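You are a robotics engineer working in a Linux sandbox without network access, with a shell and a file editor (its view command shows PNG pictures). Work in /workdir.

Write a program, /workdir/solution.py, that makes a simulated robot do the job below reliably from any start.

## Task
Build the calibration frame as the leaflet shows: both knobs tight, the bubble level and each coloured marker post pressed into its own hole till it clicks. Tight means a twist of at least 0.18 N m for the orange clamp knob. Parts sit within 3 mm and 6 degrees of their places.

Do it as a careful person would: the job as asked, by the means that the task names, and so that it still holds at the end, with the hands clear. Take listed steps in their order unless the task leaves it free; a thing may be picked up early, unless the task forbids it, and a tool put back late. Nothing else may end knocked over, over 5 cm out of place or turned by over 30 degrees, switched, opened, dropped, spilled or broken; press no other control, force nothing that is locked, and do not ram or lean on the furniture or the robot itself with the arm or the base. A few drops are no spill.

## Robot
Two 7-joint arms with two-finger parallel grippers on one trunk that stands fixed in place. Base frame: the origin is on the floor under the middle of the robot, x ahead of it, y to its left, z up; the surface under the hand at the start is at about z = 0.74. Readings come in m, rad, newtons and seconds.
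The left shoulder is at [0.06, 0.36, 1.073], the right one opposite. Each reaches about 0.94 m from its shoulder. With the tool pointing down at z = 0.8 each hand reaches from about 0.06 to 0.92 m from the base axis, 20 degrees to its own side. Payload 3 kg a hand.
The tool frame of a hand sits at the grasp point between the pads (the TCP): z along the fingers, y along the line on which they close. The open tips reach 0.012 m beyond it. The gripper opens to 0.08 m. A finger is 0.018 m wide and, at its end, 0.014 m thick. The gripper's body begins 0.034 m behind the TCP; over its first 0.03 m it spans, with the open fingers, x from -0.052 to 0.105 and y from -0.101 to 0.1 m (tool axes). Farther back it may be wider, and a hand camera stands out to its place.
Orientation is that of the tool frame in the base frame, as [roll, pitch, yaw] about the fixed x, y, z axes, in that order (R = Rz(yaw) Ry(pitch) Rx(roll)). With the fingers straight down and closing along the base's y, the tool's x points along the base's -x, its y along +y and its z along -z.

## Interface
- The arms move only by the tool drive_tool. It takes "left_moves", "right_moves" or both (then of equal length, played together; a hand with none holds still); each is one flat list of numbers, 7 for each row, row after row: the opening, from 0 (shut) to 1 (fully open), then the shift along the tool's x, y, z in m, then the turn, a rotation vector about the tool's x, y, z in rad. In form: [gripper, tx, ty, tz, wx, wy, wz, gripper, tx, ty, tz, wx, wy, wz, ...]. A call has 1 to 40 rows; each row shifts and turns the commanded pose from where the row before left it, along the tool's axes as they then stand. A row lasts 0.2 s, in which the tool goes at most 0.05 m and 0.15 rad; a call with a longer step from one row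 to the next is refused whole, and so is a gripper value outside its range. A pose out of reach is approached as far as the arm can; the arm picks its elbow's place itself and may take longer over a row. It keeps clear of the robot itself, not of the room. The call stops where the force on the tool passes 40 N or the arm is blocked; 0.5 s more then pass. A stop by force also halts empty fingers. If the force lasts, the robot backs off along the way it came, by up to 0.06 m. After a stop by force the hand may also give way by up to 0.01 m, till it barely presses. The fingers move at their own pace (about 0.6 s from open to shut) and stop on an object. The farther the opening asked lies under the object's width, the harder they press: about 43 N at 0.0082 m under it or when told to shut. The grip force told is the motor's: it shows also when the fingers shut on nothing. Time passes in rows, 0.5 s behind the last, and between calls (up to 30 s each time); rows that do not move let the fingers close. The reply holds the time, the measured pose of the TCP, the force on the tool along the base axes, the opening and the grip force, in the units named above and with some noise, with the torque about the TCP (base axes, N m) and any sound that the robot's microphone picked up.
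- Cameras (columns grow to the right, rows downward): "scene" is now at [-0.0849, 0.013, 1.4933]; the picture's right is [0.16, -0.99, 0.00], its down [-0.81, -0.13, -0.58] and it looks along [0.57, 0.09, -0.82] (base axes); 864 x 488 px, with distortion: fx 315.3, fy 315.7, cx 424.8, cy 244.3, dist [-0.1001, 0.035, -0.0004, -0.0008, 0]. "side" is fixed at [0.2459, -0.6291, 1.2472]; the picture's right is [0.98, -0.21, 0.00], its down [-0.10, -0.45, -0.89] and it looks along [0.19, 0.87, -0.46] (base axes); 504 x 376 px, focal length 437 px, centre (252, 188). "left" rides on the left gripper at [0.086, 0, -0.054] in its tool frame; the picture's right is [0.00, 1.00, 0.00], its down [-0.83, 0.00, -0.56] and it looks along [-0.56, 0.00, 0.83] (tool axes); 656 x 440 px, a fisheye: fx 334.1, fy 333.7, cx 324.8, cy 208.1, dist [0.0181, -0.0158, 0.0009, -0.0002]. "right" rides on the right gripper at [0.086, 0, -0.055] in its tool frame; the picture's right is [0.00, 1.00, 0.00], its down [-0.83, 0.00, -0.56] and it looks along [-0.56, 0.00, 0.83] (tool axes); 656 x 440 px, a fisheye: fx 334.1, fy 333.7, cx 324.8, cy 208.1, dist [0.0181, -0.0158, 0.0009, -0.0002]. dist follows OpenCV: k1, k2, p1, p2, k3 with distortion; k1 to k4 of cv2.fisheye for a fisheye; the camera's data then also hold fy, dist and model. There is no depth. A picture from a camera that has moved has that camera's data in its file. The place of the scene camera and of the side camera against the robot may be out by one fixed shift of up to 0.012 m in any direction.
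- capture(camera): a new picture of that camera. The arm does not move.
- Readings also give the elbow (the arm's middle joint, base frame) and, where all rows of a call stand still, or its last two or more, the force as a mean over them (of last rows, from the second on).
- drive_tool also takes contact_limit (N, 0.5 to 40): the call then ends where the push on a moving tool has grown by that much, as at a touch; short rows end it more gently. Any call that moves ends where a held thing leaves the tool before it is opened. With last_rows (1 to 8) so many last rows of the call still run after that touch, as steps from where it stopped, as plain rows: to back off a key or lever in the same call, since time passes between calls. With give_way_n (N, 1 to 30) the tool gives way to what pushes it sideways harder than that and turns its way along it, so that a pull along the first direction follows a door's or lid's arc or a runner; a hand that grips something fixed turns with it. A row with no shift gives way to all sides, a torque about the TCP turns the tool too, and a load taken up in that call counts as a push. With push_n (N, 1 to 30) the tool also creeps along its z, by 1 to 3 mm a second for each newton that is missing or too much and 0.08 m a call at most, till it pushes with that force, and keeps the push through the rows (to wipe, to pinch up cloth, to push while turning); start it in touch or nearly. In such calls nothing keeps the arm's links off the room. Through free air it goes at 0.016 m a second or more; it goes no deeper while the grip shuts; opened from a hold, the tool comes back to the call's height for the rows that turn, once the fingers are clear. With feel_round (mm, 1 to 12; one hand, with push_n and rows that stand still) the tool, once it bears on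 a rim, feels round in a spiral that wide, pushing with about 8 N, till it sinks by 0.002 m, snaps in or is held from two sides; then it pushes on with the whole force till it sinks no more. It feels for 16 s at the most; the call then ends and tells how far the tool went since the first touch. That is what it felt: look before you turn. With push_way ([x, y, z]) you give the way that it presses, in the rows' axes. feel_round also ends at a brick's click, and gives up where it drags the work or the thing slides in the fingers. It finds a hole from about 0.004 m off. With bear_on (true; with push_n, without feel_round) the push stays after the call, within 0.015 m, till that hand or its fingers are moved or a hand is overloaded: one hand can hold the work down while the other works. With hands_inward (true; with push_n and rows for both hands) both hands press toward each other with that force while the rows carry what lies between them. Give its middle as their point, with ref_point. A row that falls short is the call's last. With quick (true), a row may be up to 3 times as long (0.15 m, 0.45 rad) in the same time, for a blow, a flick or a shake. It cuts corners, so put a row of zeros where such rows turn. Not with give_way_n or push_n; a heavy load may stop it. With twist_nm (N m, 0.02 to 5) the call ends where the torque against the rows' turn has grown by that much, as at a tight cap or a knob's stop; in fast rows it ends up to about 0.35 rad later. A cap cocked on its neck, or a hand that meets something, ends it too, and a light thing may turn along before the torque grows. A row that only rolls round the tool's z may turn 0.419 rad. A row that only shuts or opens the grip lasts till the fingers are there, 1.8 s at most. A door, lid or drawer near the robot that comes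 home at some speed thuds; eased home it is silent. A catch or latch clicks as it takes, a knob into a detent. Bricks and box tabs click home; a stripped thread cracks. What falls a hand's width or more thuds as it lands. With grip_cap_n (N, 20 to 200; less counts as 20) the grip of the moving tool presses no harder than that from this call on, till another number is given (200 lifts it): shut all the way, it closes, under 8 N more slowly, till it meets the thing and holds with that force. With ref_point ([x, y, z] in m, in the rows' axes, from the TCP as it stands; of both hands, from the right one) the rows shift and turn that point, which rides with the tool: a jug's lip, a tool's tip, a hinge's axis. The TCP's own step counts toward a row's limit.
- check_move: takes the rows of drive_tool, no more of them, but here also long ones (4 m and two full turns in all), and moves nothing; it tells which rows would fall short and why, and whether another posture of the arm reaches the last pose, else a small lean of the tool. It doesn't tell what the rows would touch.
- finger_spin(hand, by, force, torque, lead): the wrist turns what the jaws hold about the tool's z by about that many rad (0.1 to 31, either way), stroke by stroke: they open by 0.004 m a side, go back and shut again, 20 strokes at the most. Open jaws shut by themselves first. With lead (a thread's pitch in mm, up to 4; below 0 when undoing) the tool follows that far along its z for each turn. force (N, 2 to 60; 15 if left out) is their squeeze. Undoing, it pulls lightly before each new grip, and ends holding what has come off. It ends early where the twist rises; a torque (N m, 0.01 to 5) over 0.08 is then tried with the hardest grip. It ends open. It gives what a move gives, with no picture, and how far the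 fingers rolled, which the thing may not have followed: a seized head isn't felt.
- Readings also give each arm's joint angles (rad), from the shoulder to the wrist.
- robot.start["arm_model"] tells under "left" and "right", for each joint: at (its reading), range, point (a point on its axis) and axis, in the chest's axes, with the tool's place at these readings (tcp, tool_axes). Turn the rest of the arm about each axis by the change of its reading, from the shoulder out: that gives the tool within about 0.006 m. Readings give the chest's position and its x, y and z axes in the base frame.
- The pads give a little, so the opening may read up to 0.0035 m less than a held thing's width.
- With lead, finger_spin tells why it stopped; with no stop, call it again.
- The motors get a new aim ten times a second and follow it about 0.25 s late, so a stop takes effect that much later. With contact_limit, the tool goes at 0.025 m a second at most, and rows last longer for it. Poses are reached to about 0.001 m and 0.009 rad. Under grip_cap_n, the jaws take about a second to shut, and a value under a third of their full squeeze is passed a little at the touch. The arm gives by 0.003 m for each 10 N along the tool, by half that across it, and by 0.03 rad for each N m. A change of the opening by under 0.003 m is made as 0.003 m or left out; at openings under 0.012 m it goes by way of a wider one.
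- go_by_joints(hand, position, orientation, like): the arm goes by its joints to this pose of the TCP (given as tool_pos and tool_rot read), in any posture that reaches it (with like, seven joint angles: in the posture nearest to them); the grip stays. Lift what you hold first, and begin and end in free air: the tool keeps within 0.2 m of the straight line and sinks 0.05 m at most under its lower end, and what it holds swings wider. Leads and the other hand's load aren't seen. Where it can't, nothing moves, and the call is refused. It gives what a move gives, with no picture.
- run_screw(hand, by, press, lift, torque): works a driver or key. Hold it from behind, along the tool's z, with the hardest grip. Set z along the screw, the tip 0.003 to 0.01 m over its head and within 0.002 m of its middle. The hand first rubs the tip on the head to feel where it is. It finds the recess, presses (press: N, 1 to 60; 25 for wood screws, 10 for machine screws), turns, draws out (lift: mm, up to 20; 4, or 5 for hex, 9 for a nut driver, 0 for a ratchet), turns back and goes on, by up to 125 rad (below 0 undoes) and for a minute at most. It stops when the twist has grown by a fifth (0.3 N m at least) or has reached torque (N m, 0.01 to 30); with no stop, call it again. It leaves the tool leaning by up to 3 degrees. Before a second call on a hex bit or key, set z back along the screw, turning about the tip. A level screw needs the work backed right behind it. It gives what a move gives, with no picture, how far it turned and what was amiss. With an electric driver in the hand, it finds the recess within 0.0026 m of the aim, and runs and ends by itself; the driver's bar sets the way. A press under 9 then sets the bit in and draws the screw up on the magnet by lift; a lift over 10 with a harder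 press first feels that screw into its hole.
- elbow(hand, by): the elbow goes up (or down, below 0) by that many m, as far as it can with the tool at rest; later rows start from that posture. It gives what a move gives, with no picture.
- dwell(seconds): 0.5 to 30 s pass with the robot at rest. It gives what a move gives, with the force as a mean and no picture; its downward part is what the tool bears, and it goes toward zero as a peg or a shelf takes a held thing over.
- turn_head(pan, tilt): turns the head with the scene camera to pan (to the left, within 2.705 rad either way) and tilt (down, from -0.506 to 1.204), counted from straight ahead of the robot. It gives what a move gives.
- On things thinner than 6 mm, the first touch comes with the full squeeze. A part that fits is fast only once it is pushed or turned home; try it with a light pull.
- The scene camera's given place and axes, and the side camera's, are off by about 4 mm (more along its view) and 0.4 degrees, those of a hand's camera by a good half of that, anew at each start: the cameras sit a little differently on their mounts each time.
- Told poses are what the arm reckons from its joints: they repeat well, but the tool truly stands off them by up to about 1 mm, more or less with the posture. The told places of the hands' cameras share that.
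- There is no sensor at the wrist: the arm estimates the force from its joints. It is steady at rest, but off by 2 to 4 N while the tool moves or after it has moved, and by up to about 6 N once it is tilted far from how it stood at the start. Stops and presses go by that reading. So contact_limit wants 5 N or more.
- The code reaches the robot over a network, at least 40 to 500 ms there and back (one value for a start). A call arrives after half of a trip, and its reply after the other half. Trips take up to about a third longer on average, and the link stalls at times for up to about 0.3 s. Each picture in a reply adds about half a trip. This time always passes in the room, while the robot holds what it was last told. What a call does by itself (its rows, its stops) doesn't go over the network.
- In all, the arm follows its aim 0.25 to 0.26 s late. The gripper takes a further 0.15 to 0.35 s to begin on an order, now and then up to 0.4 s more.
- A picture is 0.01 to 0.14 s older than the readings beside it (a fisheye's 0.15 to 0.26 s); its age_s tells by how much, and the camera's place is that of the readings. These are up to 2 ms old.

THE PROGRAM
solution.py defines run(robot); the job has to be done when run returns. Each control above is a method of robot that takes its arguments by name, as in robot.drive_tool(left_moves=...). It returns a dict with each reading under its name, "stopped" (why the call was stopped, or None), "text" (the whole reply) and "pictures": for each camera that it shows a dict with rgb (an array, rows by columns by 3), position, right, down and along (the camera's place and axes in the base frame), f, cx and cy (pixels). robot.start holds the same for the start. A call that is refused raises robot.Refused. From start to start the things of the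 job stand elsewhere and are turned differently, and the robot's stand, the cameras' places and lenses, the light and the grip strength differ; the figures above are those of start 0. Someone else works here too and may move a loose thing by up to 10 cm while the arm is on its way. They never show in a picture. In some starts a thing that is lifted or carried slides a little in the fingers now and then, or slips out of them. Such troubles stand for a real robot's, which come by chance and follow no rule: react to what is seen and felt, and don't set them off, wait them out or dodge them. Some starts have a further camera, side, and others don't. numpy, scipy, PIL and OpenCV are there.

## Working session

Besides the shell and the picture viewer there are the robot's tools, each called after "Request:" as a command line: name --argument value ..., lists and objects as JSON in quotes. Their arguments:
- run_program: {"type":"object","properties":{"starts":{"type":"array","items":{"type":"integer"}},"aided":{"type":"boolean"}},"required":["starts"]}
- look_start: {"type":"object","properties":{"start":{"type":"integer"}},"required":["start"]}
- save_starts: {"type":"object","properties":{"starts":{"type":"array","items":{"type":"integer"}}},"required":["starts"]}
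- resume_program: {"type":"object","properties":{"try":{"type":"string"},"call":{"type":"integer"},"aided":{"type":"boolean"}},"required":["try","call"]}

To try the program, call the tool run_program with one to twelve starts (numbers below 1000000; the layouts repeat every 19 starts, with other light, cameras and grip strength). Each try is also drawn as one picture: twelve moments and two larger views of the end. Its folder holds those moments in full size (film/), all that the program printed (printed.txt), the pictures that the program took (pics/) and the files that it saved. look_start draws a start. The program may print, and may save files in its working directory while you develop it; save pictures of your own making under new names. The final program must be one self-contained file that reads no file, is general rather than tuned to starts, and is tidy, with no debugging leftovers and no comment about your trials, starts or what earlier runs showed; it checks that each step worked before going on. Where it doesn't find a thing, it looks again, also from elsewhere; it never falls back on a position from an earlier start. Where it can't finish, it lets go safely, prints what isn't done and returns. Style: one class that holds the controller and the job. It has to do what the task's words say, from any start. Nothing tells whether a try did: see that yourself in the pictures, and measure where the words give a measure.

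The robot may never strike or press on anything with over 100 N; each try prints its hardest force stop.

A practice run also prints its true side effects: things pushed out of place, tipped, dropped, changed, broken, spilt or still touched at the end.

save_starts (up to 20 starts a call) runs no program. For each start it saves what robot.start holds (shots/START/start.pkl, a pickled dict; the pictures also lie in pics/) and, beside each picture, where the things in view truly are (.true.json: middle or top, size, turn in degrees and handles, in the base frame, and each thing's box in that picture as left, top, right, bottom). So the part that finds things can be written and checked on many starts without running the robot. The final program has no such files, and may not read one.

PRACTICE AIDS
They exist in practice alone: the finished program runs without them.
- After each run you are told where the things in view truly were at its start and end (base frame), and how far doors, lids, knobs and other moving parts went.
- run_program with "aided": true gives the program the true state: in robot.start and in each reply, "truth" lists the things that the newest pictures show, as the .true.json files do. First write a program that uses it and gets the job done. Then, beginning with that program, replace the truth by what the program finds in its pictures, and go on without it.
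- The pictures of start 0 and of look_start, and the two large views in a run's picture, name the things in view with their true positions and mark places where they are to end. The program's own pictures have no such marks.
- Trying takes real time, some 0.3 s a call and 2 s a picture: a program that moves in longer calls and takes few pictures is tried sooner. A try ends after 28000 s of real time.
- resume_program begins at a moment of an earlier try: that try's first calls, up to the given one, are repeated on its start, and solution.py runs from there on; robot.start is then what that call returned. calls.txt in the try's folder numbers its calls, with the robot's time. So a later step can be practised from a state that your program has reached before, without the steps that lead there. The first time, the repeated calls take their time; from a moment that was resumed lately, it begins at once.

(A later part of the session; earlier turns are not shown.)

```bash
cd /workdir; sed -n 1,330p dev/d_robot.py
```

```text
# ---------------------------------------------------------------- the controller and the job

HOVER = 0.05
STILL = np.zeros(6)
STROKE, FIRST_STROKES = STROKE_SPINS * SPINS[1], 8
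LOOSE = WHEEL + 0.008
SETBACKS = 8
VIEWPOINTS = ((0.44, 0.40, 0.28, 0.0), (0.56, 0.25, 0.24, 0.0), (0.58, 0.32, 0.28, -1.5),
              (0.56, 0.05, 0.26, 1.1), (0.42, 0.02, 0.29, 0.0))


def glide(hand, start, goal, stride):
    """Tool poses from start to goal along a straight line, turning the way that the wrist can."""
    swing = posture(hand, goal)[2] - posture(hand, start)[2]
    lean, shift = turn_of(inverse(start) @ flat(0, 0, 0, -swing) @ goal), goal[:3, 3] - start[:3, 3]
    count = int(max(norm(shift) / stride, (abs(swing) + norm(lean)) / 0.13)) + 1
    return np.array([pose(start[:3, 3] + t * shift, (flat(0, 0, 0, t * swing) @ start @ pose(turn=t * lean))[:3, :3])
                     for t in np.linspace(0, 1, count + 1)])


def entry_height(name):
    """How far above its seat a part first meets what it is fitted to."""
    if name in ARMS or name in KNOBS:
        return STUD_TOP - (PLATE if name in ARMS else BAR_TOP)
    return PIN if name in POSTS else SOCKET_TOP - PLATE


class FrameBuilder:
    """Moves the robot and does the job. A setback is raised as a RuntimeError and leads to a fresh look."""

    def __init__(self, robot):
        self.robot, self.reading = robot, robot.start
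        self.openings = dict.fromkeys(HANDS, WIDEST)
        self.fixes, self.table_colours = {}, {}
        self.scene = self.load = None
        self.snapped = False
        self.placed, self.tight = set(), []
        self.surveys = 0

    # ------------------------------------------------------------ moving

    def tool(self, hand):
        axes = Rotation.from_euler("xyz", self.reading[f"{hand}_tool_rot"]).as_matrix()
        return pose(self.reading[f"{hand}_tool_pos"], axes)

    def height(self, hand):
        return self.reading[f"{hand}_tool_pos"][2]

    def holds(self, hand, width):
        return max(width - 0.005, 0.0015) < self.reading[f"{hand}_opening"] < width + 0.0025

    def play(self, hand, rows, **options):
        """Plays rows of opening, shift and turn; tells whether they were stopped."""
        for first in range(0, len(rows), 40):
            moves = np.array(rows[first:first + 40]) / (WIDEST, 1, 1, 1, 1, 1, 1)
            self.reading = self.robot.drive_tool(**{f"{hand}_moves": moves.ravel().tolist()}, **options)
            self.snapped |= any(sound in str(self.reading.get("heard")) for sound in ("snap", "click"))
            load = self.load
            if load and (self.reading[f"{load.hand}_opening"] < max(min(load.grip.width, 0.012) - 0.005, 0.0015)
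                         or load.hand == hand and "left the tool" in str(self.reading["stopped"])):
                self.load = None
                raise RuntimeError(f"the {load.name} slipped out of the fingers")
            if self.reading["stopped"]:
                return True
        return False

    def drive(self, hand, steps, **options):
        return self.play(hand, [(self.openings[hand], *step) for step in steps], **options)

    def jaws(self, hand, opening, **options):
        self.openings[hand] = opening
        self.drive(hand, [STILL], **options)

    def nudge(self, hand, shift, stride=0.04, **options):
        """Shifts the commanded pose along the base's axes."""
        count = int(norm(shift) / stride) + 1
        return self.drive(hand, [(*(shift @ self.tool(hand)[:3, :3] / count), 0, 0, 0)] * count, **options)

    def fail(self, hand, tool, reason):
        """Notes a tool pose that did not work, so that the next plan takes another."""
        if self.scene:
            self.scene.failures.append((hand, tool))
        raise RuntimeError(reason)

    def move(self, hand, goal, stride=0.04, **options):
        if gap_between(self.tool(hand), goal) > 0.0005:
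            path = glide(hand, self.tool(hand), goal, stride)
            steps = [(*step[:3, 3], *turn_of(step)) for step in inverse(path[:-1]) @ path[1:]]
            if self.drive(hand, steps, **options):
                self.fail(hand, goal, f"the {hand} hand was stopped on its way")

    def creep(self, hand, goal):
        """Goes slowly among the things, and gives up at a touch."""
        self.move(hand, goal, 0.02, contact_limit=12)

    def settle(self, hand, goal):
        """Goes to a pose close by and corrects what is left over."""
        for _ in range(3):
            self.creep(hand, goal)
        if gap_between(self.tool(hand), goal) > 0.004:
            self.fail(hand, goal, f"the {hand} hand falls short of its aim")

    def travel(self, hand, goal, opening=None, descend=True):
        """Goes to a pose over everything that lies between, no higher than that needs."""
        start, load, points = self.tool(hand), self.load, hand_cloud(max(self.openings[hand], opening or 0, 0.04))
        if load and load.hand == hand:
            points = np.vstack([points, carry(load.frame, cloud(load.name, 0.01))])
        path = glide(hand, start, goal, 0.01)
        level = (path[:, 2, 3] + intrusion(relief(self.scene, [load and load.name])[1], path, points)).max() + 0.01
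        up, over = (moved(end, max(level - end[2, 3], 0) * EZ) for end in (start, goal))
        self.move(hand, up, 0.02)
        self.openings[hand] = opening or self.openings[hand]
        self.move(hand, over)
        if descend:
            self.creep(hand, goal)

    def park(self, hand):
        if gap_between(self.tool(hand), PARKED[hand]) > 0.03:
            self.travel(hand, PARKED[hand], WIDEST)
            self.raise_elbow(hand)

    def raise_elbow(self, hand):
        with suppress(self.robot.Refused):
            self.reading = self.robot.elbow(hand=hand, by=0.15)

    def lower(self, hand, height, stride=0.002, up=EZ):
        """Feels its way down to a height; tells how far above it the tool has come to rest."""
        for _ in range(5):
            before = self.height(hand)
            if before - height < 0.0005:
                break
            self.nudge(hand, (height - before) * up / up[2], stride, contact_limit=6)
            if before - self.height(hand) < 0.001:
                break
        return self.height(hand) - height

    def press(self, hand, most):
        """Presses down step by step until a snap is heard or the force is reached, then eases off."""
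        resting, start, total = self.reading[f"{hand}_ft_force"][2], self.height(hand), 0.0
        while not self.snapped and total < 0.016 and self.reading[f"{hand}_ft_force"][2] - resting < most:
            total += 0.0015
            if self.nudge(hand, -0.0015 * EZ):
                return
        self.nudge(hand, (total - (start - self.height(hand))) * EZ, 0.004)

    # ------------------------------------------------------------ looking

    def look(self, hand, table=None):
        self.reading = self.robot.dwell(seconds=0.5)
        picture = self.robot.capture(camera=hand)["pictures"][hand]
        blockers = [(self.tool(seen), (PALM[:2] if seen == hand else PALM + CAMERA)
                     + finger_solids(self.reading[f"{seen}_opening"])) for seen in HANDS]
        return changed(make_view(picture, self.fixes.get(hand, SAME), blockers, table), tool=self.tool(hand))

    def survey(self):
        """Looks over the whole table with both hands, from other places each time."""
        views, old = {hand: [] for hand in HANDS}, self.scene
        for hand in HANDS:
            self.move(hand, moved(self.tool(hand), max(1.1 - self.height(hand), 0) * EZ))
        for hand in HANDS:
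            self.move(hand, PARKED[hand])
        for hand in HANDS:
            for x, y, height, yaw in VIEWPOINTS:
                x, yaw = x + (0, 0.05, -0.05)[self.surveys % 3], yaw + (0, 0.4, -0.4)[self.surveys % 3]
                self.move(hand, flat(x, SIDE[hand] * y, TABLE + height, SIDE[hand] * yaw) @ DOWN)
                views[hand].append(self.look(hand))
            self.move(hand, PARKED[hand])
            self.raise_elbow(hand)
            self.table_colours[hand] = np.median([view.table for view in views[hand]], 0)
        self.surveys += 1
        scene = take_stock(sum(views.values(), []), self.placed)
        landmarks = {name: frame for name, frame in scene.poses.items() if name not in (*LEAFLETS, *POSTS)}
        if not self.fixes and len(landmarks) > 2:
            self.fixes = {hand: calibrate(views[hand], landmarks) for hand in HANDS}
            scene = take_stock(sum(views.values(), []), self.placed)
        self.scene = changed(scene, failures=old.failures if old else [], site=None)
        self.tight = [knob for knob in self.tight if knob in scene.fitted]
        self.update({})

    def update(self, poses):
        """Takes new poses over; what is fitted keeps to its seat."""
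        self.scene.poses.update(poses)
        for name in self.scene.fitted:
            if name not in ARMS:
                self.scene.poses[name] = self.scene.poses[base_of(name)] @ seat_of(name)

    def locate(self, hand, name):
        """Finds a loose part where it is expected or nearby, if need be from higher up."""
        expected = self.scene.poses[name]
        others = {other: frame for other, frame in self.scene.poses.items() if other != name}
        near = CELLS[(norm(CELLS - carry(expected, middle_of(name))) < 0.22) & (self.scene.depth.ravel() > 0)]
        for rise in (0, 0.13):
            self.move(hand, moved(self.tool(hand), rise * EZ))
            views = [self.look(hand)]
            score, frame = best_fit(views, name, [expected], others)
            if score < 0.58:
                elsewhere = best_fit(views, name, search(masked(views, others), name, near), others)
                score, frame = elsewhere if elsewhere[0] > score + 0.1 else (score, frame)
            if score > (EXPECTED if gap_between(frame, expected) < 0.004 else FOUND):
                return self.update({name: frame})
        raise RuntimeError(f"the {name} is not where it was")

    def track(self, view, names):
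        """Refines where these parts of the frame are, moving them as one."""
        parts = {name: self.scene.poses[name] for name in names}
        best = (0, None)
        for shift in (0 * EZ, *0.006 * spokes(6)):
            if best[0] < 0.6:
                start = {name: moved(frame, shift) for name, frame in parts.items()}
                score, poses = fit([view], start, self.scene.poses, trust=0.3)
                best = max(best, (score - 15 * norm(shift), poses), key=lambda entry: entry[0])
        if best[0] < 0.37:
            raise RuntimeError("the frame is not where it was")
        self.update(best[1])

    def measure_load(self, views, play=None):
        """Finds the held part in the fingers; tells how far it has moved there, or None if it doesn't show."""
        load, tool = self.load, self.tool(self.load.hand)
        score, frame = find_held(views, load.name, tool, tool @ load.frame, play_of(load.name, tool, play))
        if score < 0.18:
            return None
        self.update({load.name: frame})
        load.frame, before = inverse(tool) @ frame, load.frame
        return gap_between(load.frame, before)

    # ------------------------------------------------------------ taking and putting down

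    def close_on(self, hand, tool, grip):
        """Comes down to a grip's tool pose along the pads' faces and shuts the jaws."""
        up = unit(EZ - tool[2, 1] * tool[:3, 1])
        self.settle(hand, moved(tool, HOVER * up))
        if self.lower(hand, tool[2, 3], 0.005, up) > 0.002:
            self.fail(hand, tool, f"the {hand} fingers met something on their way down")
        self.creep(hand, moved(tool, (self.height(hand) - tool[2, 3]) * EZ))
        self.jaws(hand, 0)
        if not self.holds(hand, grip.width):
            self.fail(hand, tool, f"the {hand} jaws did not shut on the part as planned")

    def take(self, name, plan):
        """Picks a part up for the hand that will place it. False if it has been moved and needs a new plan."""
        if not self.load:
            hand, expected = plan.picker, self.scene.poses[name] @ plan.pick
            self.park(OTHER[hand])
            self.travel(hand, moved(expected, HOVER * EZ), plan.grip.opening)
            self.locate(hand, name)
            tool = self.scene.poses[name] @ plan.pick
            if gap_between(tool, expected) > 0.006:
                return False
            self.close_on(hand, tool, plan.grip)
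            self.load = SimpleNamespace(name=name, hand=hand, grip=plan.grip, frame=inverse(plan.pick))
            self.nudge(hand, 0.015 * EZ, 0.005)
        if plan.placer != self.load.hand:
            self.hand_over()
        self.load.frame = self.load.frame @ flat(0, 0, 0, yaw_of(inverse(plan.place @ self.load.frame)))
        return True

    def present(self, taker, hold, opening):
        """Holds a post out to the other hand until it shows as planned; gives that hand's tool pose on it."""
        load, giver = self.load, self.load.hand
        for _ in range(3):
            meeting = plan_meeting(self.scene, load.name, {giver: inverse(load.frame), taker: hold})
            self.travel(giver, meeting @ inverse(load.frame))
            self.travel(taker, meeting @ hold @ pose(-0.12 * EZ), opening)
            self.settle(taker, meeting @ hold @ pose(-HOVER * EZ))
            views = [self.look(hand, self.table_colours[hand]) for hand in HANDS]
            change = self.measure_load(views, (0.001, 0.002, 0.12))
            if change is None:
                break
            if change < 0.014:
                return self.tool(giver) @ load.frame @ hold
            self.move(taker, self.tool(taker) @ pose(-0.09 * EZ), 0.02)
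            self.park(taker)
        raise RuntimeError(f"the {load.name} is not held as it should be")

    def hand_over(self):
        """Passes a post on: one hand has it by the collar, the other from the ball's end."""
        load, giver = self.load, self.load.hand
        taker, grip = OTHER[giver], grips_of(load.name, not load.grip.upright)[0]
        hold = grip.tools[len(grip.tools) // 2]
        if load.grip.upright:
            load.frame = inverse(load.grip.tools[len(SPINS) // 2])
        try:
            tool = self.present(taker, hold, grip.opening)
            self.settle(taker, tool @ pose(-HOVER * EZ))
            self.settle(taker, tool)
            self.jaws(taker, 0)
            if not self.holds(taker, grip.width):
                self.fail(taker, tool, f"the {taker} hand missed the {load.name}")
            self.load = SimpleNamespace(name=load.name, hand=taker, grip=grip, frame=inverse(hold))
            self.jaws(giver, load.grip.opening)
        finally:
            free = OTHER[self.load.hand] if self.load else taker
            if gap_between(self.tool(free), PARKED[free]) > 0.03:
                self.jaws(free, max(self.openings[free], grip.opening))
                self.move(free, self.tool(free) @ pose(-0.12 * EZ), 0.02)
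        self.park(giver)

    def let_go(self, hand, opening):
        self.load = None
        self.jaws(hand, opening)
        self.nudge(hand, HOVER * EZ, 0.015)

    def put_down(self, spot, plan):
        """Sets the held part down on the table and looks where it has come to lie."""
        load, tool = self.load, spot @ plan.place
        sag = max(TABLE - carry(tool @ load.frame, cloud(load.name))[:, 2].min(), 0)
        self.travel(load.hand, moved(tool, (sag + 0.018) * EZ))
        self.settle(load.hand, moved(tool, (sag + 0.018) * EZ))
        if self.lower(load.hand, tool[2, 3] - 0.0003) > sag + 0.012:
            self.fail(load.hand, tool, f"something lies where the {load.name} was to go")
        self.update({load.name: spot})
        self.let_go(load.hand, load.grip.opening)
        self.locate(load.hand, load.name)

    def picks(self, name):
        load = self.load
        return [(0, load.hand, load.grip, None)] if load else list(picks_of(self.scene, name))

    def set_aside(self, name):
        """Lays a part on a free place, or first a neighbour that keeps the hands from it."""
        scene, middle = self.scene, self.scene.poses[name][:3, 3]
        loose = [part for part in PARTS if part not in scene.fitted and norm(scene.poses[part][:3, 3] - middle) < 0.2]
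        for part in [name] if self.load else sorted(loose, key=lambda part: norm(scene.poses[part][:3, 3] - middle)):
            plan, spot = plan_aside(scene, part, self.picks(part))
            if np.isfinite(plan.cost):
                return self.take(part, plan) and self.put_down(spot, plan)
        raise RuntimeError(f"neither hand can move the {name}")
```

```bash
cd /workdir; sed -n 331,600p dev/d_robot.py; cat dev/trailer.py; cat dev/m_chaos.py
```

```text
    # ------------------------------------------------------------ fitting

    def seat(self, name):
        return self.scene.poses[base_of(name)] @ seat_of(name)

    def aim(self, name, rise=0.0):
        """The tool pose that puts the held part so far above its seat."""
        return moved(self.seat(name) @ inverse(self.load.frame), rise * EZ)

    def bases(self, name):
        return [base_of(name)] if name in POSTS else ["corner"] + [arm for arm in ARMS if arm in self.scene.fitted]

    def sink_by_feel(self, name, hand):
        """Lowers an arm, a knob or the level, feeling round wherever it bears on a rim."""
        floor, slack = (0.004, 0.0035) if name in KNOBS else (0.0, 0.004)
        self.settle(hand, self.aim(name, entry_height(name) + 0.004))
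        for _ in range(4):
            if self.lower(hand, self.aim(name, floor - 0.001)[2, 3]) < slack + 0.001:
                return
            self.drive(hand, [STILL] * 10, push_n=12 if name in ARMS else 8, feel_round=5 if name in ARMS else 4,
                       push_way=(-self.tool(hand)[2, :3]).tolist())
        self.fail(hand, self.aim(name), f"the {name} does not go down onto its seat")

    def sink_by_sight(self, name, hand, view):
        """Brings a post's pin into its hole along the line of sight, on which the picture can't tell its distance."""
        load, eye = self.load, carry(inverse(view.tool), view.eye[:3, 3])
        for attempt in range(10):
            sight = self.aim(name)[:3, :3] @ unit(load.frame[:3, 3] - eye)
            self.settle(hand, moved(self.aim(name, PIN), -0.008 * sight))
            view = self.look(hand)
            score, frame = held_fit([view], name, view.tool @ load.frame, play_of(name, view.tool), carry(view.tool, PAD))
            if score > 0.12:
                load.frame = inverse(view.tool) @ frame
                self.update({name: frame})
            self.track(view, self.bases(name))
            offset = 0.0004 * np.sqrt(attempt) * spokes(13)[5 * attempt % 13]
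            self.settle(hand, moved(self.aim(name, PIN), offset - 0.007 * sight))
            self.nudge(hand, 0.009 * sight, 0.001, contact_limit=6)
            above = self.lower(hand, self.aim(name)[2, 3])
            if above < 0.0045 or self.snapped:
                return
            load.frame = moved(load.frame, (PIN - above) / sight[2] * sight @ self.tool(hand)[:3, :3])
            self.nudge(hand, 0.005 * EZ)
        self.fail(hand, self.aim(name), f"the {name} does not find its hole")

    def fit_held(self, name):
        """Fits the held part, lets go of it and checks it by sight."""
        hand, grip, entry = self.load.hand, self.load.grip, entry_height(name)
        if name in ARMS:
            outside = unit(self.seat(name)[:3, 0] - self.scene.poses["corner"][:3, :2].sum(1))
            self.travel(hand, moved(self.aim(name, entry + 0.03), 0.045 * outside), descend=False)
        else:
            self.travel(hand, self.aim(name, entry + 0.018))
        view = self.look(hand)
        if (self.measure_load([view]) or 0) > 0.02 and name not in POSTS:
            return self.set_aside(name)
        self.track(view, self.bases(name))
        self.creep(hand, moved(self.aim(name), (self.height(hand) - self.aim(name)[2, 3]) * EZ))
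        self.snapped = False
        if name in POSTS:
            self.sink_by_sight(name, hand, view)
        else:
            self.sink_by_feel(name, hand)
        self.update({name: self.seat(name)})
        self.scene.fitted.append(name)
        self.placed.add(name)
        self.load = None
        if name in KNOBS:
            self.nudge(hand, -0.0005 * EZ)
            self.strokes(hand, FIRST_STROKES)
        elif name not in ARMS:
            self.press(hand, 24)
        self.let_go(hand, grip.opening)
        if (name in POSTS or name == "level") and not self.snapped:
            self.press_from_above(name, hand)
        self.confirm(name, hand)

    def press_from_above(self, name, hand):
        """Presses a part that has not clicked yet with the shut fingertips."""
        top = carry(self.seat(name), cloud(name)[:, 2].max() * EZ)
        tool = moved(self.tool(hand), top - carry(self.tool(hand), 0.012 * EZ))
        self.jaws(hand, 0)
        self.settle(hand, moved(tool, 0.008 * EZ))
        self.lower(hand, tool[2, 3])
        self.press(hand, 30)
        self.nudge(hand, 0.03 * EZ, 0.015)
        self.jaws(hand, 0.05)

    def confirm(self, name, hand):
        view = self.look(hand)
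        self.track(view, self.bases(name))
        score, frame = seated_fit([view], name, self.seat(name), self.scene.poses)
        if score < EXPECTED:
            raise RuntimeError(f"the {name} does not show on its seat")
        self.update({name: frame})

    # ------------------------------------------------------------ the knobs

    def strokes(self, hand, count, lean=0.0):
        """Grips a knob, leans on it by so much, turns it, lets go and turns back, so many times."""
        step, push = np.array([0, 0, PITCH / (2 * np.pi), 0, 0, 1]) * STROKE / 3, np.array([0, 0, lean, 0, 0, 0])
        forth = [(0, *STILL), (0, *push)] + [(0, *step)] * 3
        back = [(0, *-push), (LOOSE, *STILL)] + [(LOOSE, *-step)] * 3
        start = self.tool(hand)
        stopped = self.play(hand, (forth + back) * (count - 1) + forth + back[:1], grip_cap_n=34)
        if not (stopped or self.holds(hand, WHEEL)):
            raise RuntimeError("the jaws lost the knob")
        self.jaws(hand, LOOSE, grip_cap_n=200)
        self.move(hand, start)

    def resists(self, hand, tool):
        """Turns a knob slowly by one stroke; tells whether it stood against that with more than the tight twist."""
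        self.jaws(hand, 0)
        stopped = self.drive(hand, [(0, 0, 0, 0, 0, STROKE / 8)] * 8, twist_nm=1.25 * TIGHT)
        self.jaws(hand, LOOSE)
        self.move(hand, tool)
        self.settle(hand, tool)
        return stopped

    def screw_down(self, hand, knob, tool):
        """Runs a knob down its thread, leaning on it so that the corner stays square, until it is tight."""
        self.strokes(hand, int(2 * np.pi * THREAD / PITCH / STROKE) - FIRST_STROKES - 3)
        stops = 0
        for _ in range(8):
            self.settle(hand, tool)
            self.strokes(hand, 5, 0.0035)
            stops += self.resists(hand, tool)
            if stops == 3:
                return
        raise RuntimeError(f"the {knob} does not get tight")

    def tighten(self):
        """One hand holds the frame by its long arm while the other screws both knobs tight."""
        cost, holder, hold, tools = plan_tightening(self.scene)
        if np.isinf(cost):
            raise RuntimeError("the hands can't hold the frame and turn the knobs where it stands")
        turner, grip = OTHER[holder], grips_of("first knob")[0]
        self.park(turner)
        self.travel(holder, moved(self.scene.poses["long arm"] @ hold, HOVER * EZ), grip.opening)
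        self.track(self.look(holder), self.bases("level"))
        self.close_on(holder, self.scene.poses["long arm"] @ hold, grips_of("long arm")[0])
        for knob in [knob for knob in KNOBS if knob not in self.tight]:
            self.travel(turner, moved(self.seat(knob) @ tools[knob], HOVER * EZ), grip.opening)
            self.track(self.look(turner), self.bases(knob))
            tool = moved(self.seat(knob) @ tools[knob], 0.0015 * EZ)
            self.close_on(turner, tool, grip)
            self.screw_down(turner, knob, tool)
            self.tight.append(knob)
            self.let_go(turner, grip.opening)
            self.confirm(knob, turner)
        self.park(turner)
        self.let_go(holder, grip.opening)

    # ------------------------------------------------------------ the job

    def open_points(self):
        fitted = self.scene.fitted if self.scene else []
        return ([f"the {name} is not fitted" for name in PARTS if name not in fitted]
                + [f"the {knob} is not tight" for knob in KNOBS if knob not in self.tight])

    def advance(self):
        """Does the next thing that the leaflet's order and the state of the table call for."""
        scene = self.scene
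        for name in ("corner", *PARTS):
            if name not in scene.poses:
                raise RuntimeError(f"the {name} is not to be seen")
        corner = scene.poses["corner"]
        if scene.site is None:
            scene.site = corner if scene.fitted else plan_site(scene)[1]
            if scene.site is None:
                raise RuntimeError("there is no room to build the frame")
        for name in PARTS:
            if name not in scene.fitted and in_the_way(scene, name, scene.site, 0.011):
                return self.set_aside(name)
        if not scene.fitted and (gap_between(corner, scene.site) > ON_SITE or corner[2, 2] < 0.998):
            plan = plan_carry(scene, "corner", picks_of(scene, "corner"), scene.site)
            if np.isinf(plan.cost):
                raise RuntimeError("neither hand can bring the corner piece to its place")
            return self.take("corner", plan) and self.put_down(scene.site, plan)
        if set(KNOBS) <= set(scene.fitted) and len(self.tight) < len(KNOBS):
            return self.tighten()
        name = next(name for name in PARTS if name not in scene.fitted)
        plan = plan_fit(scene, name)
        if np.isinf(plan.cost):
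            return self.set_aside(name)
        return self.take(name, plan) and self.fit_held(name)

    def free_hands(self):
        """Lets go of the work, lays a held part down and takes both hands up."""
        for hand in HANDS:
            if not (self.load and self.load.hand == hand):
                self.jaws(hand, max(self.openings[hand], min(self.reading[f"{hand}_opening"] + PLAY, WIDEST), 0.033))
            if self.height(hand) < TABLE + 0.12:
                self.nudge(hand, 0.04 * EZ, 0.01)
        if self.load:
            self.park(OTHER[self.load.hand])
            self.set_aside(self.load.name)

    def run(self):
        surveyed, setbacks = False, 0
        for _ in range(120):
            try:
                if not surveyed:
                    if self.scene:
                        self.free_hands()
                    self.survey()
                    if not self.open_points():
                        return
                    surveyed = True
                self.advance()
                surveyed = bool(self.open_points())
            except (RuntimeError, self.robot.Refused) as setback:
                print(f"Setback: {setback}.")
                surveyed, setbacks = False, setbacks + 1
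                if setbacks > SETBACKS:
                    break
        self.give_up()

    def give_up(self):
        """Sets down whatever is still held, clears the hands and says what is left to do."""
        with suppress(RuntimeError, self.robot.Refused):
            if self.load:
                self.lower(self.load.hand, TABLE + 0.015, 0.005)
                self.let_go(self.load.hand, self.load.grip.opening)
            self.free_hands()
            for hand in HANDS:
                self.park(hand)
        print("Not done: " + "; ".join(self.open_points() or ["the last check"]) + ".")


def run(robot):
    FrameBuilder(robot).run()


# ======== development trailer
import sys as _sys, pickle as _pk, time as _tm, traceback as _tb
_L = []
_STOP = globals().get("_STOP", {})
def _say(*a):
    _L.append(" ".join(str(x) for x in a))
def _f(v):
    if isinstance(v, np.ndarray):
        if v.shape == (4, 4): return "<%s y%.0f t%.0f>" % (np.round(v[:3, 3] * 1000, 1).tolist(), np.degrees(yaw_of(v)), np.degrees(np.arccos(min(1, abs(v[2, 2])))))
        return str(np.round(v, 4).tolist())
    if isinstance(v, (float, np.floating)): return "%.4f" % v
    if isinstance(v, Plan): return "plan(%.1f %s %s w%s)" % (v.cost, v.picker, v.placer, v.grip.width)
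    if isinstance(v, (str, int, bool, type(None), np.bool_)): return str(v)
    return "."
_depth = [0]; _calls = [0]; _pics = []; _events = []
def _wrap(name, enter):
    old = getattr(FrameBuilder, name)
    def new(self, *a, **k):
        head = " " * _depth[0] + name + "(" + ",".join(_f(x) for x in a) + ")"
        if enter: _say("%d %.0fs" % (_calls[0], self.reading["time"]), head)
        _depth[0] += 1
        try: r = old(self, *a, **k)
        finally: _depth[0] -= 1
        if not enter:
            h = a[0] if a and isinstance(a[0], str) and a[0] in HANDS else None
            x = "" if not h else " z=%.1f F=%s o=%.1f g=%s" % (1000 * (self.height(h) - TABLE), self.reading[h + "_ft_force"], 1000 * self.reading[h + "_opening"], self.reading[h + "_finger_force"])
            if name == "resists":
                if _L[-1].startswith("  tw"): _L[-1] += " %d" % r
                else: _say("  tw %d" % r)
            else: _say("%d" % _calls[0], head, "->", _f(r), x)
        return r
    setattr(FrameBuilder, name, new)
for _n in "survey take hand_over put_down set_aside fit_held press_from_above confirm tighten free_hands give_up".split(): _wrap(_n, True)
for _n in "lower press measure_load resists close_on".split(): _wrap(_n, False)
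_fit = fit; _quiet = [False]
_fh = find_held
def find_held(views, name, tool, expected, play):
    r = _fh(views, name, tool, expected, play); d = inverse(tool) @ r[1] @ inverse(expected) @ tool
    _say("      held p%d" % views[0].number, name, "%.2f" % r[0], np.round((carry(d, PAD) - PAD) * 1000, 1).tolist(), np.round(np.degrees(turn_of(d)), 1).tolist())
    _events.append(([v.number for v in views], {name: expected}, {}, (), dict(centre=carry(tool, PAD), tool=tool, play=play), (r[0], {name: r[1]})))
    return r
_hf = held_fit
def held_fit(views, name, start, slack, centre):
    r = _hf(views, name, start, slack, centre)
    if _sys._getframe(1).f_code.co_name == "sink_by_sight":
        tool = views[0].tool; tr = [x for x in _truth[0] or [] if name.split()[0] in x["name"] and "post" in x["name"]]
        _say("      pin p%d" % views[0].number, name, "%.2f" % r[0], np.round((inverse(tool) @ r[1] - inverse(tool) @ start)[:3, 3] * 1000, 1).tolist(), "at", np.round((inverse(tool) @ r[1])[:3, 3] * 1000, 1).tolist(), "tilt %.1f" % np.degrees(np.arccos(r[1][2, 2])), tr and tr[0]["tilt"])
        _events.append(([v.number for v in views], {name: start}, {}, (), dict(centre=centre, tool=tool), (r[0], {name: r[1]})))
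    return r
def fit(views, parts, others, *a, **k):
    r = _fit(views, parts, others, *a, **k)
    if len(views) <= 2:
        n = list(parts)[0]; d = (carry(r[1][n], middle_of(n)) - carry(parts[n], middle_of(n))) * 1000
        _say("      fit p%d" % views[0].number, "+".join(x[:6] for x in parts), "%.2f" % r[0], np.round(d, 1).tolist(), np.round(np.degrees(turn_of(r[1][n] @ inverse(parts[n]))), 1).tolist())
        _events.append(([v.number for v in views], parts, dict(others), a, k, r))
    return r
_mv = make_view
def make_view(picture, fix, blockers, table=None):
    v = _mv(picture, fix, blockers, table); v.number = len(_pics)
    _pics.append((picture, fix, [(t, [tuple(x) for x in s]) for t, s in blockers], table, _truth[0]))
    return v
_truth = [None]; _states = []
SETBACKS = 6
class _Robot:
    def __init__(s, r): s.r = r; s.start = r.start; s.Refused = r.Refused
    def __getattr__(s, name):
        def call(**k):
            _calls[0] += 1
            r = getattr(s.r, name)(**k)
            if r.get("truth"): _truth[0] = r["truth"]
            if name != "capture": _states.append((_calls[0], name, k, {a: b for a, b in r.items() if a not in ("pictures", "truth")}))
            ex = [l.split("; the commanded")[0] for l in r["text"].split("\n") if not l.startswith(("time", "left", "right", "chest", "head", "stops so")) and "changed by as much" not in l and not ("twist_nm" in k and "stopped" in l and ("twist" in l or "torque" in l))]
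            if name != "capture" and ex: _say("   !", _calls[0], ex)
            return r
        return call
_print = print
def print(*a):
    _print(*[str(x)[:110] if str(x).startswith("Not done") else x for x in a]); _say("#####", _calls[0], *a)
def run(robot):
    b = FrameBuilder(_Robot(robot)); t = _tm.time()
    try:
        globals().get("_main", lambda b: b.run())(b)
    except Exception:
        print(_tb.format_exc()[-900:])
    finally:
        _print("calls", _calls[0], "pics", len(_pics), "sim %.0f real %.0f cpu %.0f" % (b.reading["time"], _tm.time() - t, _tm.process_time()), "asides", sum("set_aside" in l for l in _L))
        open("log.txt", "w").write("\n".join(_L) + "\n")
        _pk.dump(_states, open("states.pkl", "wb"))
        _pk.dump((_pics, _events, b.scene and vars(b.scene), b.fixes, b.table_colours), open("data.pkl", "wb"))
SETBACKS = 25
def _main(b, chances=dict(corner=0.3, arm=0.6, knob=0.7, level=1.0, post=0.35)):
    rng = np.random.default_rng(int(b.reading['left_tool_pos'][0] * 1e4 + b.reading['right_tool_pos'][1] * 1e7) % 2 ** 31)
    todo = {n: int(rng.integers(1, 16)) for n in ("corner", *PARTS) if rng.random() < chances[n.split()[-1]]}
    old = b.play
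    def play(hand, rows, **options):
        load = b.load
        if load and load.hand == hand and load.name in todo and b.height(hand) > TABLE + 0.028 and np.abs(np.array(rows)[:, 1:]).max() > 0.006:
            k = todo[load.name]
            if len(rows) > k or options:
                k = 0 if options else k
                del todo[load.name]
                wide = load.grip.width + 0.016
                rows = list(rows[:k]) + [(wide, *r[1:]) for r in rows[k:k + 3] if not options] + [(wide, *STILL)] * 3 + [(0, *STILL)]
                try: return old(hand, rows)
                finally: _say("CHAOS", load.name, "z", round(b.height(hand) - TABLE, 3))
            todo[load.name] = k - len(rows)
        return old(hand, rows, **options)
    b.play = play
    survey = b.survey; last = []
    def checked():
        marks = [l.split(" ", 2)[2] for l in _L if l.startswith("#####")][-3:]
        if len(marks) == 3 and len(set(marks)) == 1 and "slipped" not in marks[0]: raise KeyError("stuck: " + marks[0])
        survey()
        _say("   truth", [(t["name"][:9], t["centre"], t["tilt"]) for t in _truth[0] if t["tilt"] > 4 and not ("post" in t["name"] and 85 < t["tilt"] < 91) and "leaflet" not in t["name"]])
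    b.survey = checked
    try: b.run()
    except KeyError as e: _print(e)
```

```bash
cd /workdir; ls runs | tail -12; cat dev/tools.py dev/v.py dev/t28.py; for s in 17 18 21 22 24 26 27; do echo "== $s"; grep -n "#####\|CHAOS\|truth" runs/037*_$s/log.txt | cut -c1-260 | head -24; done
```

```text
036_start22
036_start24
036_start25
036_start26
037_start17
037_start18
037_start19
037_start21
037_start22
037_start24
037_start26
037_start27
import glob,pickle,sys
src=''.join(open('/workdir/dev/'+f).read() for f in sorted(__import__('os').listdir('/workdir/dev')) if f[1]=='_' and f[0] in 'abcd' and f.endswith('.py'))
exec(src)
np.set_printoptions(precision=4,suppress=True,linewidth=200)
def mount_of(start,h):
    p=start['pictures'][h]; told=pose(p['position'],np.stack([p[k] for k in ('right','down','along')],1))
    return inverse(pose(start[h+'_tool_pos'],Rotation.from_euler('xyz',start[h+'_tool_rot']).as_matrix()))@told
def lv(f,mount,fix=np.eye(4)):
    r=pickle.load(open(f,'rb')); h,p=list(r['pictures'].items())[0]
    v=make_view(p,fix,[(eye_of(p)@inverse(mount),PALM[:2]+finger_solids(r['last'][h+'_opening']))]); v.rgb=p['rgb']; v.truth=r.get('truth'); return v
def gam(im,g=0.6): return (255*(im/255.)**g).astype('uint8')
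def sheet(ims,n,f):
    ims=list(ims)
    while len(ims)%n: ims.append(ims[0]*0)
    cv2.imwrite('/workdir/pics/'+f+'.png',np.vstack([np.hstack(ims[i:i+n]) for i in range(0,len(ims),n)])[:,:,::-1])
def draw(v,items,k=2,blockers=[]):
    im=cv2.resize(gam(v.rgb),None,fx=k,fy=k,interpolation=cv2.INTER_CUBIC)
    for name,T in items:
        e=find_edges(v,name,T,2,[(t,SHAPES[n].solids) for n,t in items if n!=name]+blockers)
        for u,w in zip(project(v,e[:,:3]),e[:,7]):
            cv2.circle(im,tuple(int(round(x)) for x in (u+0.5)*k-0.5),1,(255,0,255) if w>0.15 else (0,255,255),-1)
    return np.ascontiguousarray(im[::-1,::-1])
def show(T): return np.round(np.r_[T[:3,3]*1000,np.degrees(turn_of(T))],2)
def survey_of(n,fix=None):
    st,out=pickle.load(open(glob.glob('/workdir/runs/019_start%d/survey.pkl'%n)[0],'rb')); vs=[]; truth={}
    for h,p,last,t in out:
        v=make_view(p,np.eye(4) if fix is None else fix[h],[(eye_of(p)@inverse(mount_of(st,h)),PALM[:2]+finger_solids(last[h+'_opening']))]); v.rgb=p['rgb']; v.side=h; vs.append(v)
        for x in t: truth[x['name'],tuple(x['centre'])]=x
    return vs,list(truth.values())
def true_poses(truth):
    out={}; k=0
    for t in truth:
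        n,c,a=t['name'],np.array(t['centre']),np.radians(t['yaw'])
        base=flat(c[0],c[1],TABLE,a)
        if 'corner' in n: out['corner']=base@pose((-0.0305,-0.0305,0))
        elif 'frame arm' in n: out[n.split()[0]+' arm']=base@pose((-(ARMS[n.split()[0]+' arm'][0]+BAR_START)/2,0,0))
        elif 'knob' in n and k<2: out[list(KNOBS)[k]]=base; k+=1
        elif 'level' in n: out['level']=base
        elif 'post' in n:
            m=n.split()[0]+' post'
            out[m]=flat(c[0],c[1],c[2]-POSTS[m][2]/2) if t['tilt']<20 else flat(c[0],c[1],TABLE,a+np.pi)@pose((-POSTS[m][2]/2,0,0))@SHAPES[m].rests[0]
        elif 'calibration' in n: out['leaflet']=flat(c[0],c[1],TABLE,a+np.pi/2)@pose((-0.0965,0,0))@SHAPES['leaflet'].rests[0]
    if 'blue post' in out: out['rack']=flat(out['blue post'][0,3]-0.048,out['blue post'][1,3],TABLE)
    return out
class Run:
    def __init__(s,tag):
        s.dir=glob.glob('/workdir/runs/%s'%tag)[0]
        s.pics,s.events,s.scene,s.fixes,s.tables=pickle.load(open(s.dir+'/data.pkl','rb'))
    def view(s,n):
        p,fix,bl,table,truth=s.pics[n]
        v=make_view(p,fix,[(t,[Solid(*x) for x in ss]) for t,ss in bl],table); v.rgb=p['rgb']; v.truth=truth; v.number=n; v.tools=[t for t,_ in bl]; v.k=int(len(bl[0][1])>len(bl[1][1])); v.tool=v.tools[v.k]; return v
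    def fits(s,n): return [e for e in s.events if n in e[0]]
    def best(s,n):
        out={}
        for e in s.fits(n):
            for name,T in e[5][1].items():
                if name not in out or e[5][0]>out[name][0]: out[name]=(e[5][0],T)
        return out
    def im(s,n,k=1.5,crop=None):
        v=s.view(n); im=draw(v,[(a,b[1]) for a,b in s.best(n).items()],k)
        cv2.putText(im,'p%d'%n,(10,30),0,1,(255,255,255),2)
        return im
    def refix(s,fixes):
        for n in range(len(s.pics)):
            k=int(len(s.pics[n][2][0][1])>len(s.pics[n][2][1][1])); p=list(s.pics[n]); p[1]=fixes[HANDS[k]]; s.pics[n]=tuple(p)
exec(open('/workdir/dev/tools.py').read())
ims=[]
for a in sys.argv[1:]:
    if '_' in a: r=Run(a)
    else: ims.append(cv2.resize(r.im(int(a),1.5),None,fx=0.8,fy=0.8,interpolation=cv2.INTER_AREA))
sheet(ims,2,'v')
# offline survey: TAG firstpic(neg = from the end) nplaced ...
exec(open('/workdir/dev/tools.py').read())
import time
args=sys.argv[1:]; ims=[]
_bf=best_fit; sc_={}
def best_fit(v,name,st,o,**k):
    s,f=_bf(v,name,st,o,**k); sc_.setdefault(name,[]).append(round(float(s),2)); return s,f
for tag,n,m in zip(args[::3],args[1::3],args[2::3]):
    r=Run(tag); n=int(n)%len(r.pics); vs=[r.view(k) for k in range(n,n+10)]; sc_.clear()
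    if n==0:
        for v in vs: v.eye=v.eye@r.fixes[HANDS[v.k]]
    t=time.time(); sc=take_stock(vs,set(PARTS[:int(m)])); print(tag,sc.fitted,'missing',[p for p in ('corner','rack',*PARTS) if p not in sc.poses],'%.0fs'%(time.time()-t))
    print('   ',{k[:7]:v for k,v in sc_.items()})
    truth={(t['name'],tuple(t['centre'])):t for v in vs for t in v.truth}
    for name,T in sc.poses.items():
        if name in PARTS or name=='corner':
            lo,hi=cloud(name).min(0),cloud(name).max(0); c=carry(T,(lo+hi)/2)
            t=min(truth.values(),key=lambda t:norm(np.array(t['centre'])-c)); e=1000*(c-t['centre']); tilt=np.degrees(np.arccos(T[2,2]))
            if norm(e)>2 or abs(tilt-t['tilt'])>2 or (4<tilt<84): print('     ',name,t['name'],e.round(1),round(tilt,1),t['tilt'])
    ims+=[cv2.resize(draw(v,list(sc.poses.items()),1.5),None,fx=0.66,fy=0.66,interpolation=cv2.INTER_AREA) for v in (vs[1],vs[3])]
sheet(ims,2,'v')
== 17
== 18
== 21
== 22
== 24
== 26
== 27grep: runs/037*_17/log.txt: No such file or directory
grep: runs/037*_18/log.txt: No such file or directory
grep: runs/037*_21/log.txt: No such file or directory
grep: runs/037*_22/log.txt: No such file or directory
grep: runs/037*_24/log.txt: No such file or directory
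grep: runs/037*_26/log.txt: No such file or directory
grep: runs/037*_27/log.txt: No such file or directory
```

```bash
cd /workdir; for s in 17 18 21 22 24 26 27; do echo "== $s"; grep -n "#####\|CHAOS\|truth" runs/037_start$s/log.txt | cut -c1-230 | head -22; done
```

```text
== 17
2:   truth []
18:CHAOS long arm z 0.073
19:##### 76 Setback: the long arm slipped out of the fingers.
22:   truth []
52:CHAOS short arm z 0.071
53:##### 174 Setback: the short arm slipped out of the fingers.
56:   truth []
77:CHAOS first knob z 0.069
78:##### 256 Setback: the first knob slipped out of the fingers.
81:   truth []
88:CHAOS second knob z 0.139
89:##### 309 Setback: the second knob slipped out of the fingers.
92:   truth []
128:CHAOS level z 0.068
129:##### 535 Setback: the level slipped out of the fingers.
132:   truth [('bubble le', [0.576, -0.119, 0.769], 33)]
185:CHAOS red post z 0.11
186:##### 711 Setback: the red post slipped out of the fingers.
189:   truth []
275:CHAOS white post z 0.109
285:##### 951 Setback: the frame is not where it was.
292:##### 963 Setback: the white post is not held as it should be.
== 18
2:   truth []
8:CHAOS corner z 0.046
9:##### 50 Setback: the corner slipped out of the fingers.
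12:   truth []
21:CHAOS long arm z 0.076
22:##### 103 Setback: the long arm slipped out of the fingers.
25:   truth []
43:CHAOS short arm z 0.079
44:##### 180 Setback: the short arm slipped out of the fingers.
47:   truth []
80:CHAOS first knob z 0.034
81:##### 283 Setback: the first knob slipped out of the fingers.
84:   truth []
105:CHAOS second knob z 0.07
106:##### 374 Setback: the second knob slipped out of the fingers.
109:   truth []
134:CHAOS level z 0.054
135:##### 581 Setback: the level slipped out of the fingers.
138:   truth [('bubble le', [0.442, -0.28, 0.75], 180)]
139:##### 621 Setback: the level is not to be seen.
142:   truth [('bubble le', [0.442, -0.28, 0.75], 180)]
143:##### 660 Setback: the level is not to be seen.
== 21
2:   truth []
42:CHAOS first knob z 0.069
43:##### 124 Setback: the first knob slipped out of the fingers.
46:   truth []
52:CHAOS second knob z 0.069
53:##### 178 Setback: the second knob slipped out of the fingers.
56:   truth []
63:CHAOS yellow post z 0.042
64:##### 230 Setback: the yellow post slipped out of the fingers.
67:   truth []
982:##### 2542 Not done: the second knob is not fitted; the level is not fitted; the green post is not fitted; the red post is not fitted; the yellow post is not fitted; the blue post is not fitted; the white post is not fitted; t
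== 22
2:   truth []
8:CHAOS corner z 0.047
9:##### 50 Setback: the corner slipped out of the fingers.
12:   truth []
21:CHAOS long arm z 0.079
22:##### 102 Setback: the long arm slipped out of the fingers.
25:   truth []
43:CHAOS short arm z 0.08
44:##### 180 Setback: the short arm slipped out of the fingers.
47:   truth [('short fra', [0.809, 0.264, 0.753], 180)]
48:##### 220 Setback: the short arm is not to be seen.
51:   truth [('short fra', [0.809, 0.264, 0.753], 180)]
52:##### 259 Setback: the short arm is not to be seen.
55:   truth [('short fra', [0.809, 0.264, 0.753], 180)]
56:##### 297 Setback: the short arm is not to be seen.
== 24
2:   truth [('gear moto', [0.535, -0.623, 0.752], 90)]
9:##### 49 Setback: the corner slipped out of the fingers.
12:   truth [('gear moto', [0.535, -0.623, 0.752], 90)]
18:CHAOS corner z 0.063
19:##### 101 Setback: the corner slipped out of the fingers.
22:   truth [('gear moto', [0.535, -0.623, 0.752], 90)]
38:CHAOS long arm z 0.08
39:##### 179 Setback: the long arm slipped out of the fingers.
42:   truth [('gear moto', [0.535, -0.623, 0.752], 90)]
44:##### 219 Setback: neither hand can move the long arm.
47:   truth [('gear moto', [0.535, -0.623, 0.752], 90)]
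49:##### 257 Setback: neither hand can move the long arm.
52:   truth [('gear moto', [0.535, -0.623, 0.752], 90)]
54:##### 295 Setback: neither hand can move the long arm.
== 26
2:   truth []
8:CHAOS corner z 0.045
9:##### 50 Setback: the corner slipped out of the fingers.
12:   truth []
35:CHAOS long arm z 0.076
36:##### 132 Setback: the long arm slipped out of the fingers.
39:   truth []
89:CHAOS first knob z 0.069
90:##### 282 Setback: the first knob slipped out of the fingers.
93:   truth []
102:CHAOS second knob z 0.069
103:##### 335 Setback: the second knob slipped out of the fingers.
106:   truth []
130:CHAOS level z 0.095
131:##### 551 Setback: the level slipped out of the fingers.
134:   truth [('bubble le', [0.606, 0.105, 0.769], 60)]
135:##### 591 Setback: the level is not to be seen.
138:   truth [('bubble le', [0.606, 0.105, 0.769], 60)]
139:##### 630 Setback: the level is not to be seen.
142:   truth [('bubble le', [0.606, 0.105, 0.769], 60)]
152:CHAOS green post z 0.068
153:##### 681 Setback: the green post slipped out of the fingers.
== 27
2:   truth []
15:CHAOS long arm z 0.096
16:##### 68 Setback: the long arm slipped out of the fingers.
19:   truth [('long fram', [0.634, 0.303, 0.753], 180)]
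20:##### 108 Setback: the long arm is not to be seen.
23:   truth [('long fram', [0.634, 0.303, 0.753], 180)]
24:##### 146 Setback: the long arm is not to be seen.
27:   truth [('long fram', [0.634, 0.303, 0.753], 180)]
44:##### 225 Setback: neither hand can move the long arm.
47:   truth [('long fram', [0.634, 0.303, 0.753], 180)]
48:##### 265 Setback: the long arm is not to be seen.
51:   truth [('long fram', [0.634, 0.303, 0.753], 180)]
52:##### 303 Setback: the long arm is not to be seen.
55:   truth [('long fram', [0.634, 0.303, 0.753], 180)]
64:##### 363 Setback: neither hand can move the long arm.
67:   truth [('long fram', [0.634, 0.303, 0.753], 180)]
68:##### 403 Setback: the long arm is not to be seen.
71:   truth [('long fram', [0.634, 0.303, 0.753], 180)]
72:##### 441 Setback: the long arm is not to be seen.
75:   truth [('long fram', [0.634, 0.303, 0.753], 180)]
77:##### 481 Setback: neither hand can move the long arm.
80:   truth [('long fram', [0.634, 0.303, 0.753], 180)]
```

```bash
cd /workdir; sed -n 262,312p runs/037_start17/log.txt | cut -c1-220; echo; sed -n 67,100p runs/037_start21/log.txt | cut -c1-200
```

```text
      fit p125 long a 0.57 [-0.1, -0.5, -0.0] [0.0, 0.0, -0.1]
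      fit p125 long a 0.57 [-5.3, -3.5, -0.0] [-0.0, 0.0, -0.0]
      fit p125 long a 0.57 [-0.1, -6.5, -0.0] [0.0, 0.0, -0.1]
      fit p125 long a 0.57 [5.1, -3.5, -0.0] [0.0, 0.0, -0.1]
      fit p125 long a 0.57 [5.1, 2.5, 0.0] [0.0, 0.0, -0.1]
      fit p125 long a 0.57 [-0.1, 5.4, 0.0] [0.0, 0.0, -0.1]
      fit p125 long a 0.57 [-5.3, 2.4, 0.0] [-0.0, 0.0, -0.0]
      fit p125 blue p 0.59 [-0.0, 0.9, -0.1] [0.0, 0.0, 0.0]
934 1684s take(white post,plan(0.0 right right w0.008))
      fit p126 white  0.71 [-0.2, -0.6, -0.0] [-0.0, 0.0, -0.0]
943   lower(right,0.7989,0.0050,[-0.0002, 0.0002, 1.0]) -> 0.0004  z=59.3 F=[2.8, 1.8, 0.8] o=33.5 g=0.0
945  close_on(right,<[641.1, -331.6, 798.9] y-135 t0>,.) -> None  z=59.0 F=[3.0, 1.5, 0.5] o=7.5 g=21.3
946 1699s fit_held(white post)
CHAOS white post z 0.109
      held p127 white post 0.16 [0.3, 1.1, 4.4] [-0.2, 0.1, -0.0]
951  measure_load(.) -> None 
      fit p127 long a 0.36 [-0.4, -0.2, -0.0] [-0.0, 0.0, 0.1]
      fit p127 long a 0.33 [-5.6, -3.1, -0.0] [-0.0, -0.0, 0.4]
      fit p127 long a 0.36 [-0.4, -6.2, -0.0] [-0.0, 0.0, 0.1]
      fit p127 long a 0.35 [4.7, -3.2, -0.0] [-0.0, 0.0, 0.1]
      fit p127 long a 0.35 [4.7, 2.8, -0.0] [-0.0, 0.0, 0.1]
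      fit p127 long a 0.36 [-0.5, 5.8, -0.0] [-0.0, 0.0, 0.1]
      fit p127 long a 0.32 [-6.7, 3.1, 0.0] [-0.0, -0.0, 4.7]
##### 951 Setback: the frame is not where it was.
951 1706s free_hands()
953 1709s  set_aside(white post)
953 1709s   take(white post,plan(0.8 right left w0.008))
953 1709s    hand_over()
      held p128 white post 0.13 [0.2, -0.2, 1.3] [0.0, -7.8, 0.0]
961     measure_load(.,.) -> None 
##### 963 Setback: the white post is not held as it should be.
963 1726s free_hands()
967 1733s  set_aside(white post)
967 1733s   take(white post,plan(0.8 right left w0.008))
967 1733s    hand_over()
      held p130 white post 0.16 [0.2, -0.2, 1.4] [-0.1, -8.5, -0.0]
976     measure_load(.,.) -> None 
##### 978 Setback: the white post is not held as it should be.
978 1750s free_hands()
982 1757s  set_aside(white post)
982 1757s   take(white post,plan(0.8 right left w0.008))
982 1757s    hand_over()
      held p132 white post 0.11 [0.3, -0.4, 2.2] [0.0, -6.7, 0.0]
993     measure_load(.,.) -> None 
##### 995 Setback: the white post is not held as it should be.
995 1775s free_hands()
999 1782s  set_aside(white post)
999 1782s   take(white post,plan(0.8 right left w0.008))
999 1782s    hand_over()
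      held p134 white post 0.14 [0.2, 0.1, 1.5] [-0.1, -8.0, -0.0]
1010     measure_load(.,.) -> None 

   truth []
270 526s set_aside(second knob)
270 526s  take(yellow post,plan(1.1 right right w0.0146))
      fit p52 yellow 0.83 [0.6, 1.3, -0.0] [-0.0, -0.0, 0.4]
278    lower(right,0.7536,0.0050,[0.0, 0.0, 1.0]) -> -0.0003  z=13.3 F=[1.0, 0.0, -1.8] o=29.0 g=0.1
280   close_on(right,<[620.0, -126.8, 753.6] y-62 t0>,.) -> None  z=13.3 F=[-0.5, -0.9, -2.1] o=13.8 g=29.4
281 566s  put_down(<[620.0, -140.0, 746.9] y0 t88>,plan(1.1 right right w0.0146))
288   lower(right,0.7532) -> 0.0007  z=13.9 F=[1.5, -1.4, -1.7] o=13.7 g=29.2
      fit p53 yellow 0.86 [1.0, 1.1, -0.0] [-0.0, -0.0, -0.7]
292 581s set_aside(second knob)
292 581s  take(yellow post,plan(0.8 right right w0.0146))
      fit p54 yellow 0.76 [1.0, -1.0, -0.1] [0.0, 0.0, -0.2]
301    lower(right,0.7534,0.0050,[0.0, 0.0, 1.0]) -> 0.0000  z=13.4 F=[0.6, -1.6, -1.5] o=28.7 g=0.1
302   close_on(right,<[636.4, -139.5, 753.4] y179 t0>,.) -> None  z=13.4 F=[0.8, -2.1, -1.2] o=13.9 g=29.2
303 601s  put_down(<[620.0, -140.0, 746.9] y0 t88>,plan(0.8 right right w0.0146))
310   lower(right,0.7532) -> -0.0001  z=13.1 F=[0.0, -0.7, 0.4] o=13.9 g=29.5
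      fit p55 yellow 0.71 [-0.9, 0.3, -0.1] [0.0, 0.0, -0.3]
314 614s set_aside(second knob)
314 614s  take(yellow post,plan(0.8 right right w0.0146))
      fit p56 yellow 0.73 [-0.3, 0.1, -0.1] [0.0, 0.0, -0.2]
322    lower(right,0.7534,0.0050,[-0.0, -0.0, 1.0]) -> -0.0001  z=13.3 F=[-1.8, -1.2, -0.8] o=28.9 g=0.1
323   close_on(right,<[633.3, -139.4, 753.4] y179 t0>,.) -> None  z=12.8 F=[-0.1, -2.0, -1.2] o=13.6 g=28.7
324 628s  put_down(<[620.0, -140.0, 746.9] y0 t88>,plan(0.8 right right w0.0146))
328   lower(right,0.7532) -> 0.0001  z=13.3 F=[0.2, -0.7, -0.6] o=13.6 g=29.3
      fit p57 yellow 0.75 [-0.1, 1.5, -0.1] [-0.0, 0.0, 0.3]
332 638s set_aside(second knob)
332 638s  take(yellow post,plan(0.8 right right w0.0146))
      fit p58 yellow 0.72 [0.1, 0.0, -0.1] [-0.0, 0.0, -0.0]
339    lower(right,0.7534,0.0050,[-0.0, 0.0, 1.0]) -> -0.0003  z=13.1 F=[-0.4, -1.9, -1.6] o=28.6 g=0.0
341   close_on(right,<[634.5, -138.6, 753.4] y-180 t0>,.) -> None  z=13.1 F=[0.0, -2.0, -0.3] o=13.9 g=29.3
342 652s  put_down(<[620.0, -140.0, 746.9] y0 t88>,plan(0.8 right right w0.0146))
348   lower(right,0.7532) -> 0.0001  z=13.3 F=[-0.4, -2.8, -1.0] o=13.8 g=28.9
      fit p59 yellow 0.76 [-0.7, -0.6, -0.1] [-0.0, 0.0, 0.2]
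352 665s set_aside(second knob)
```

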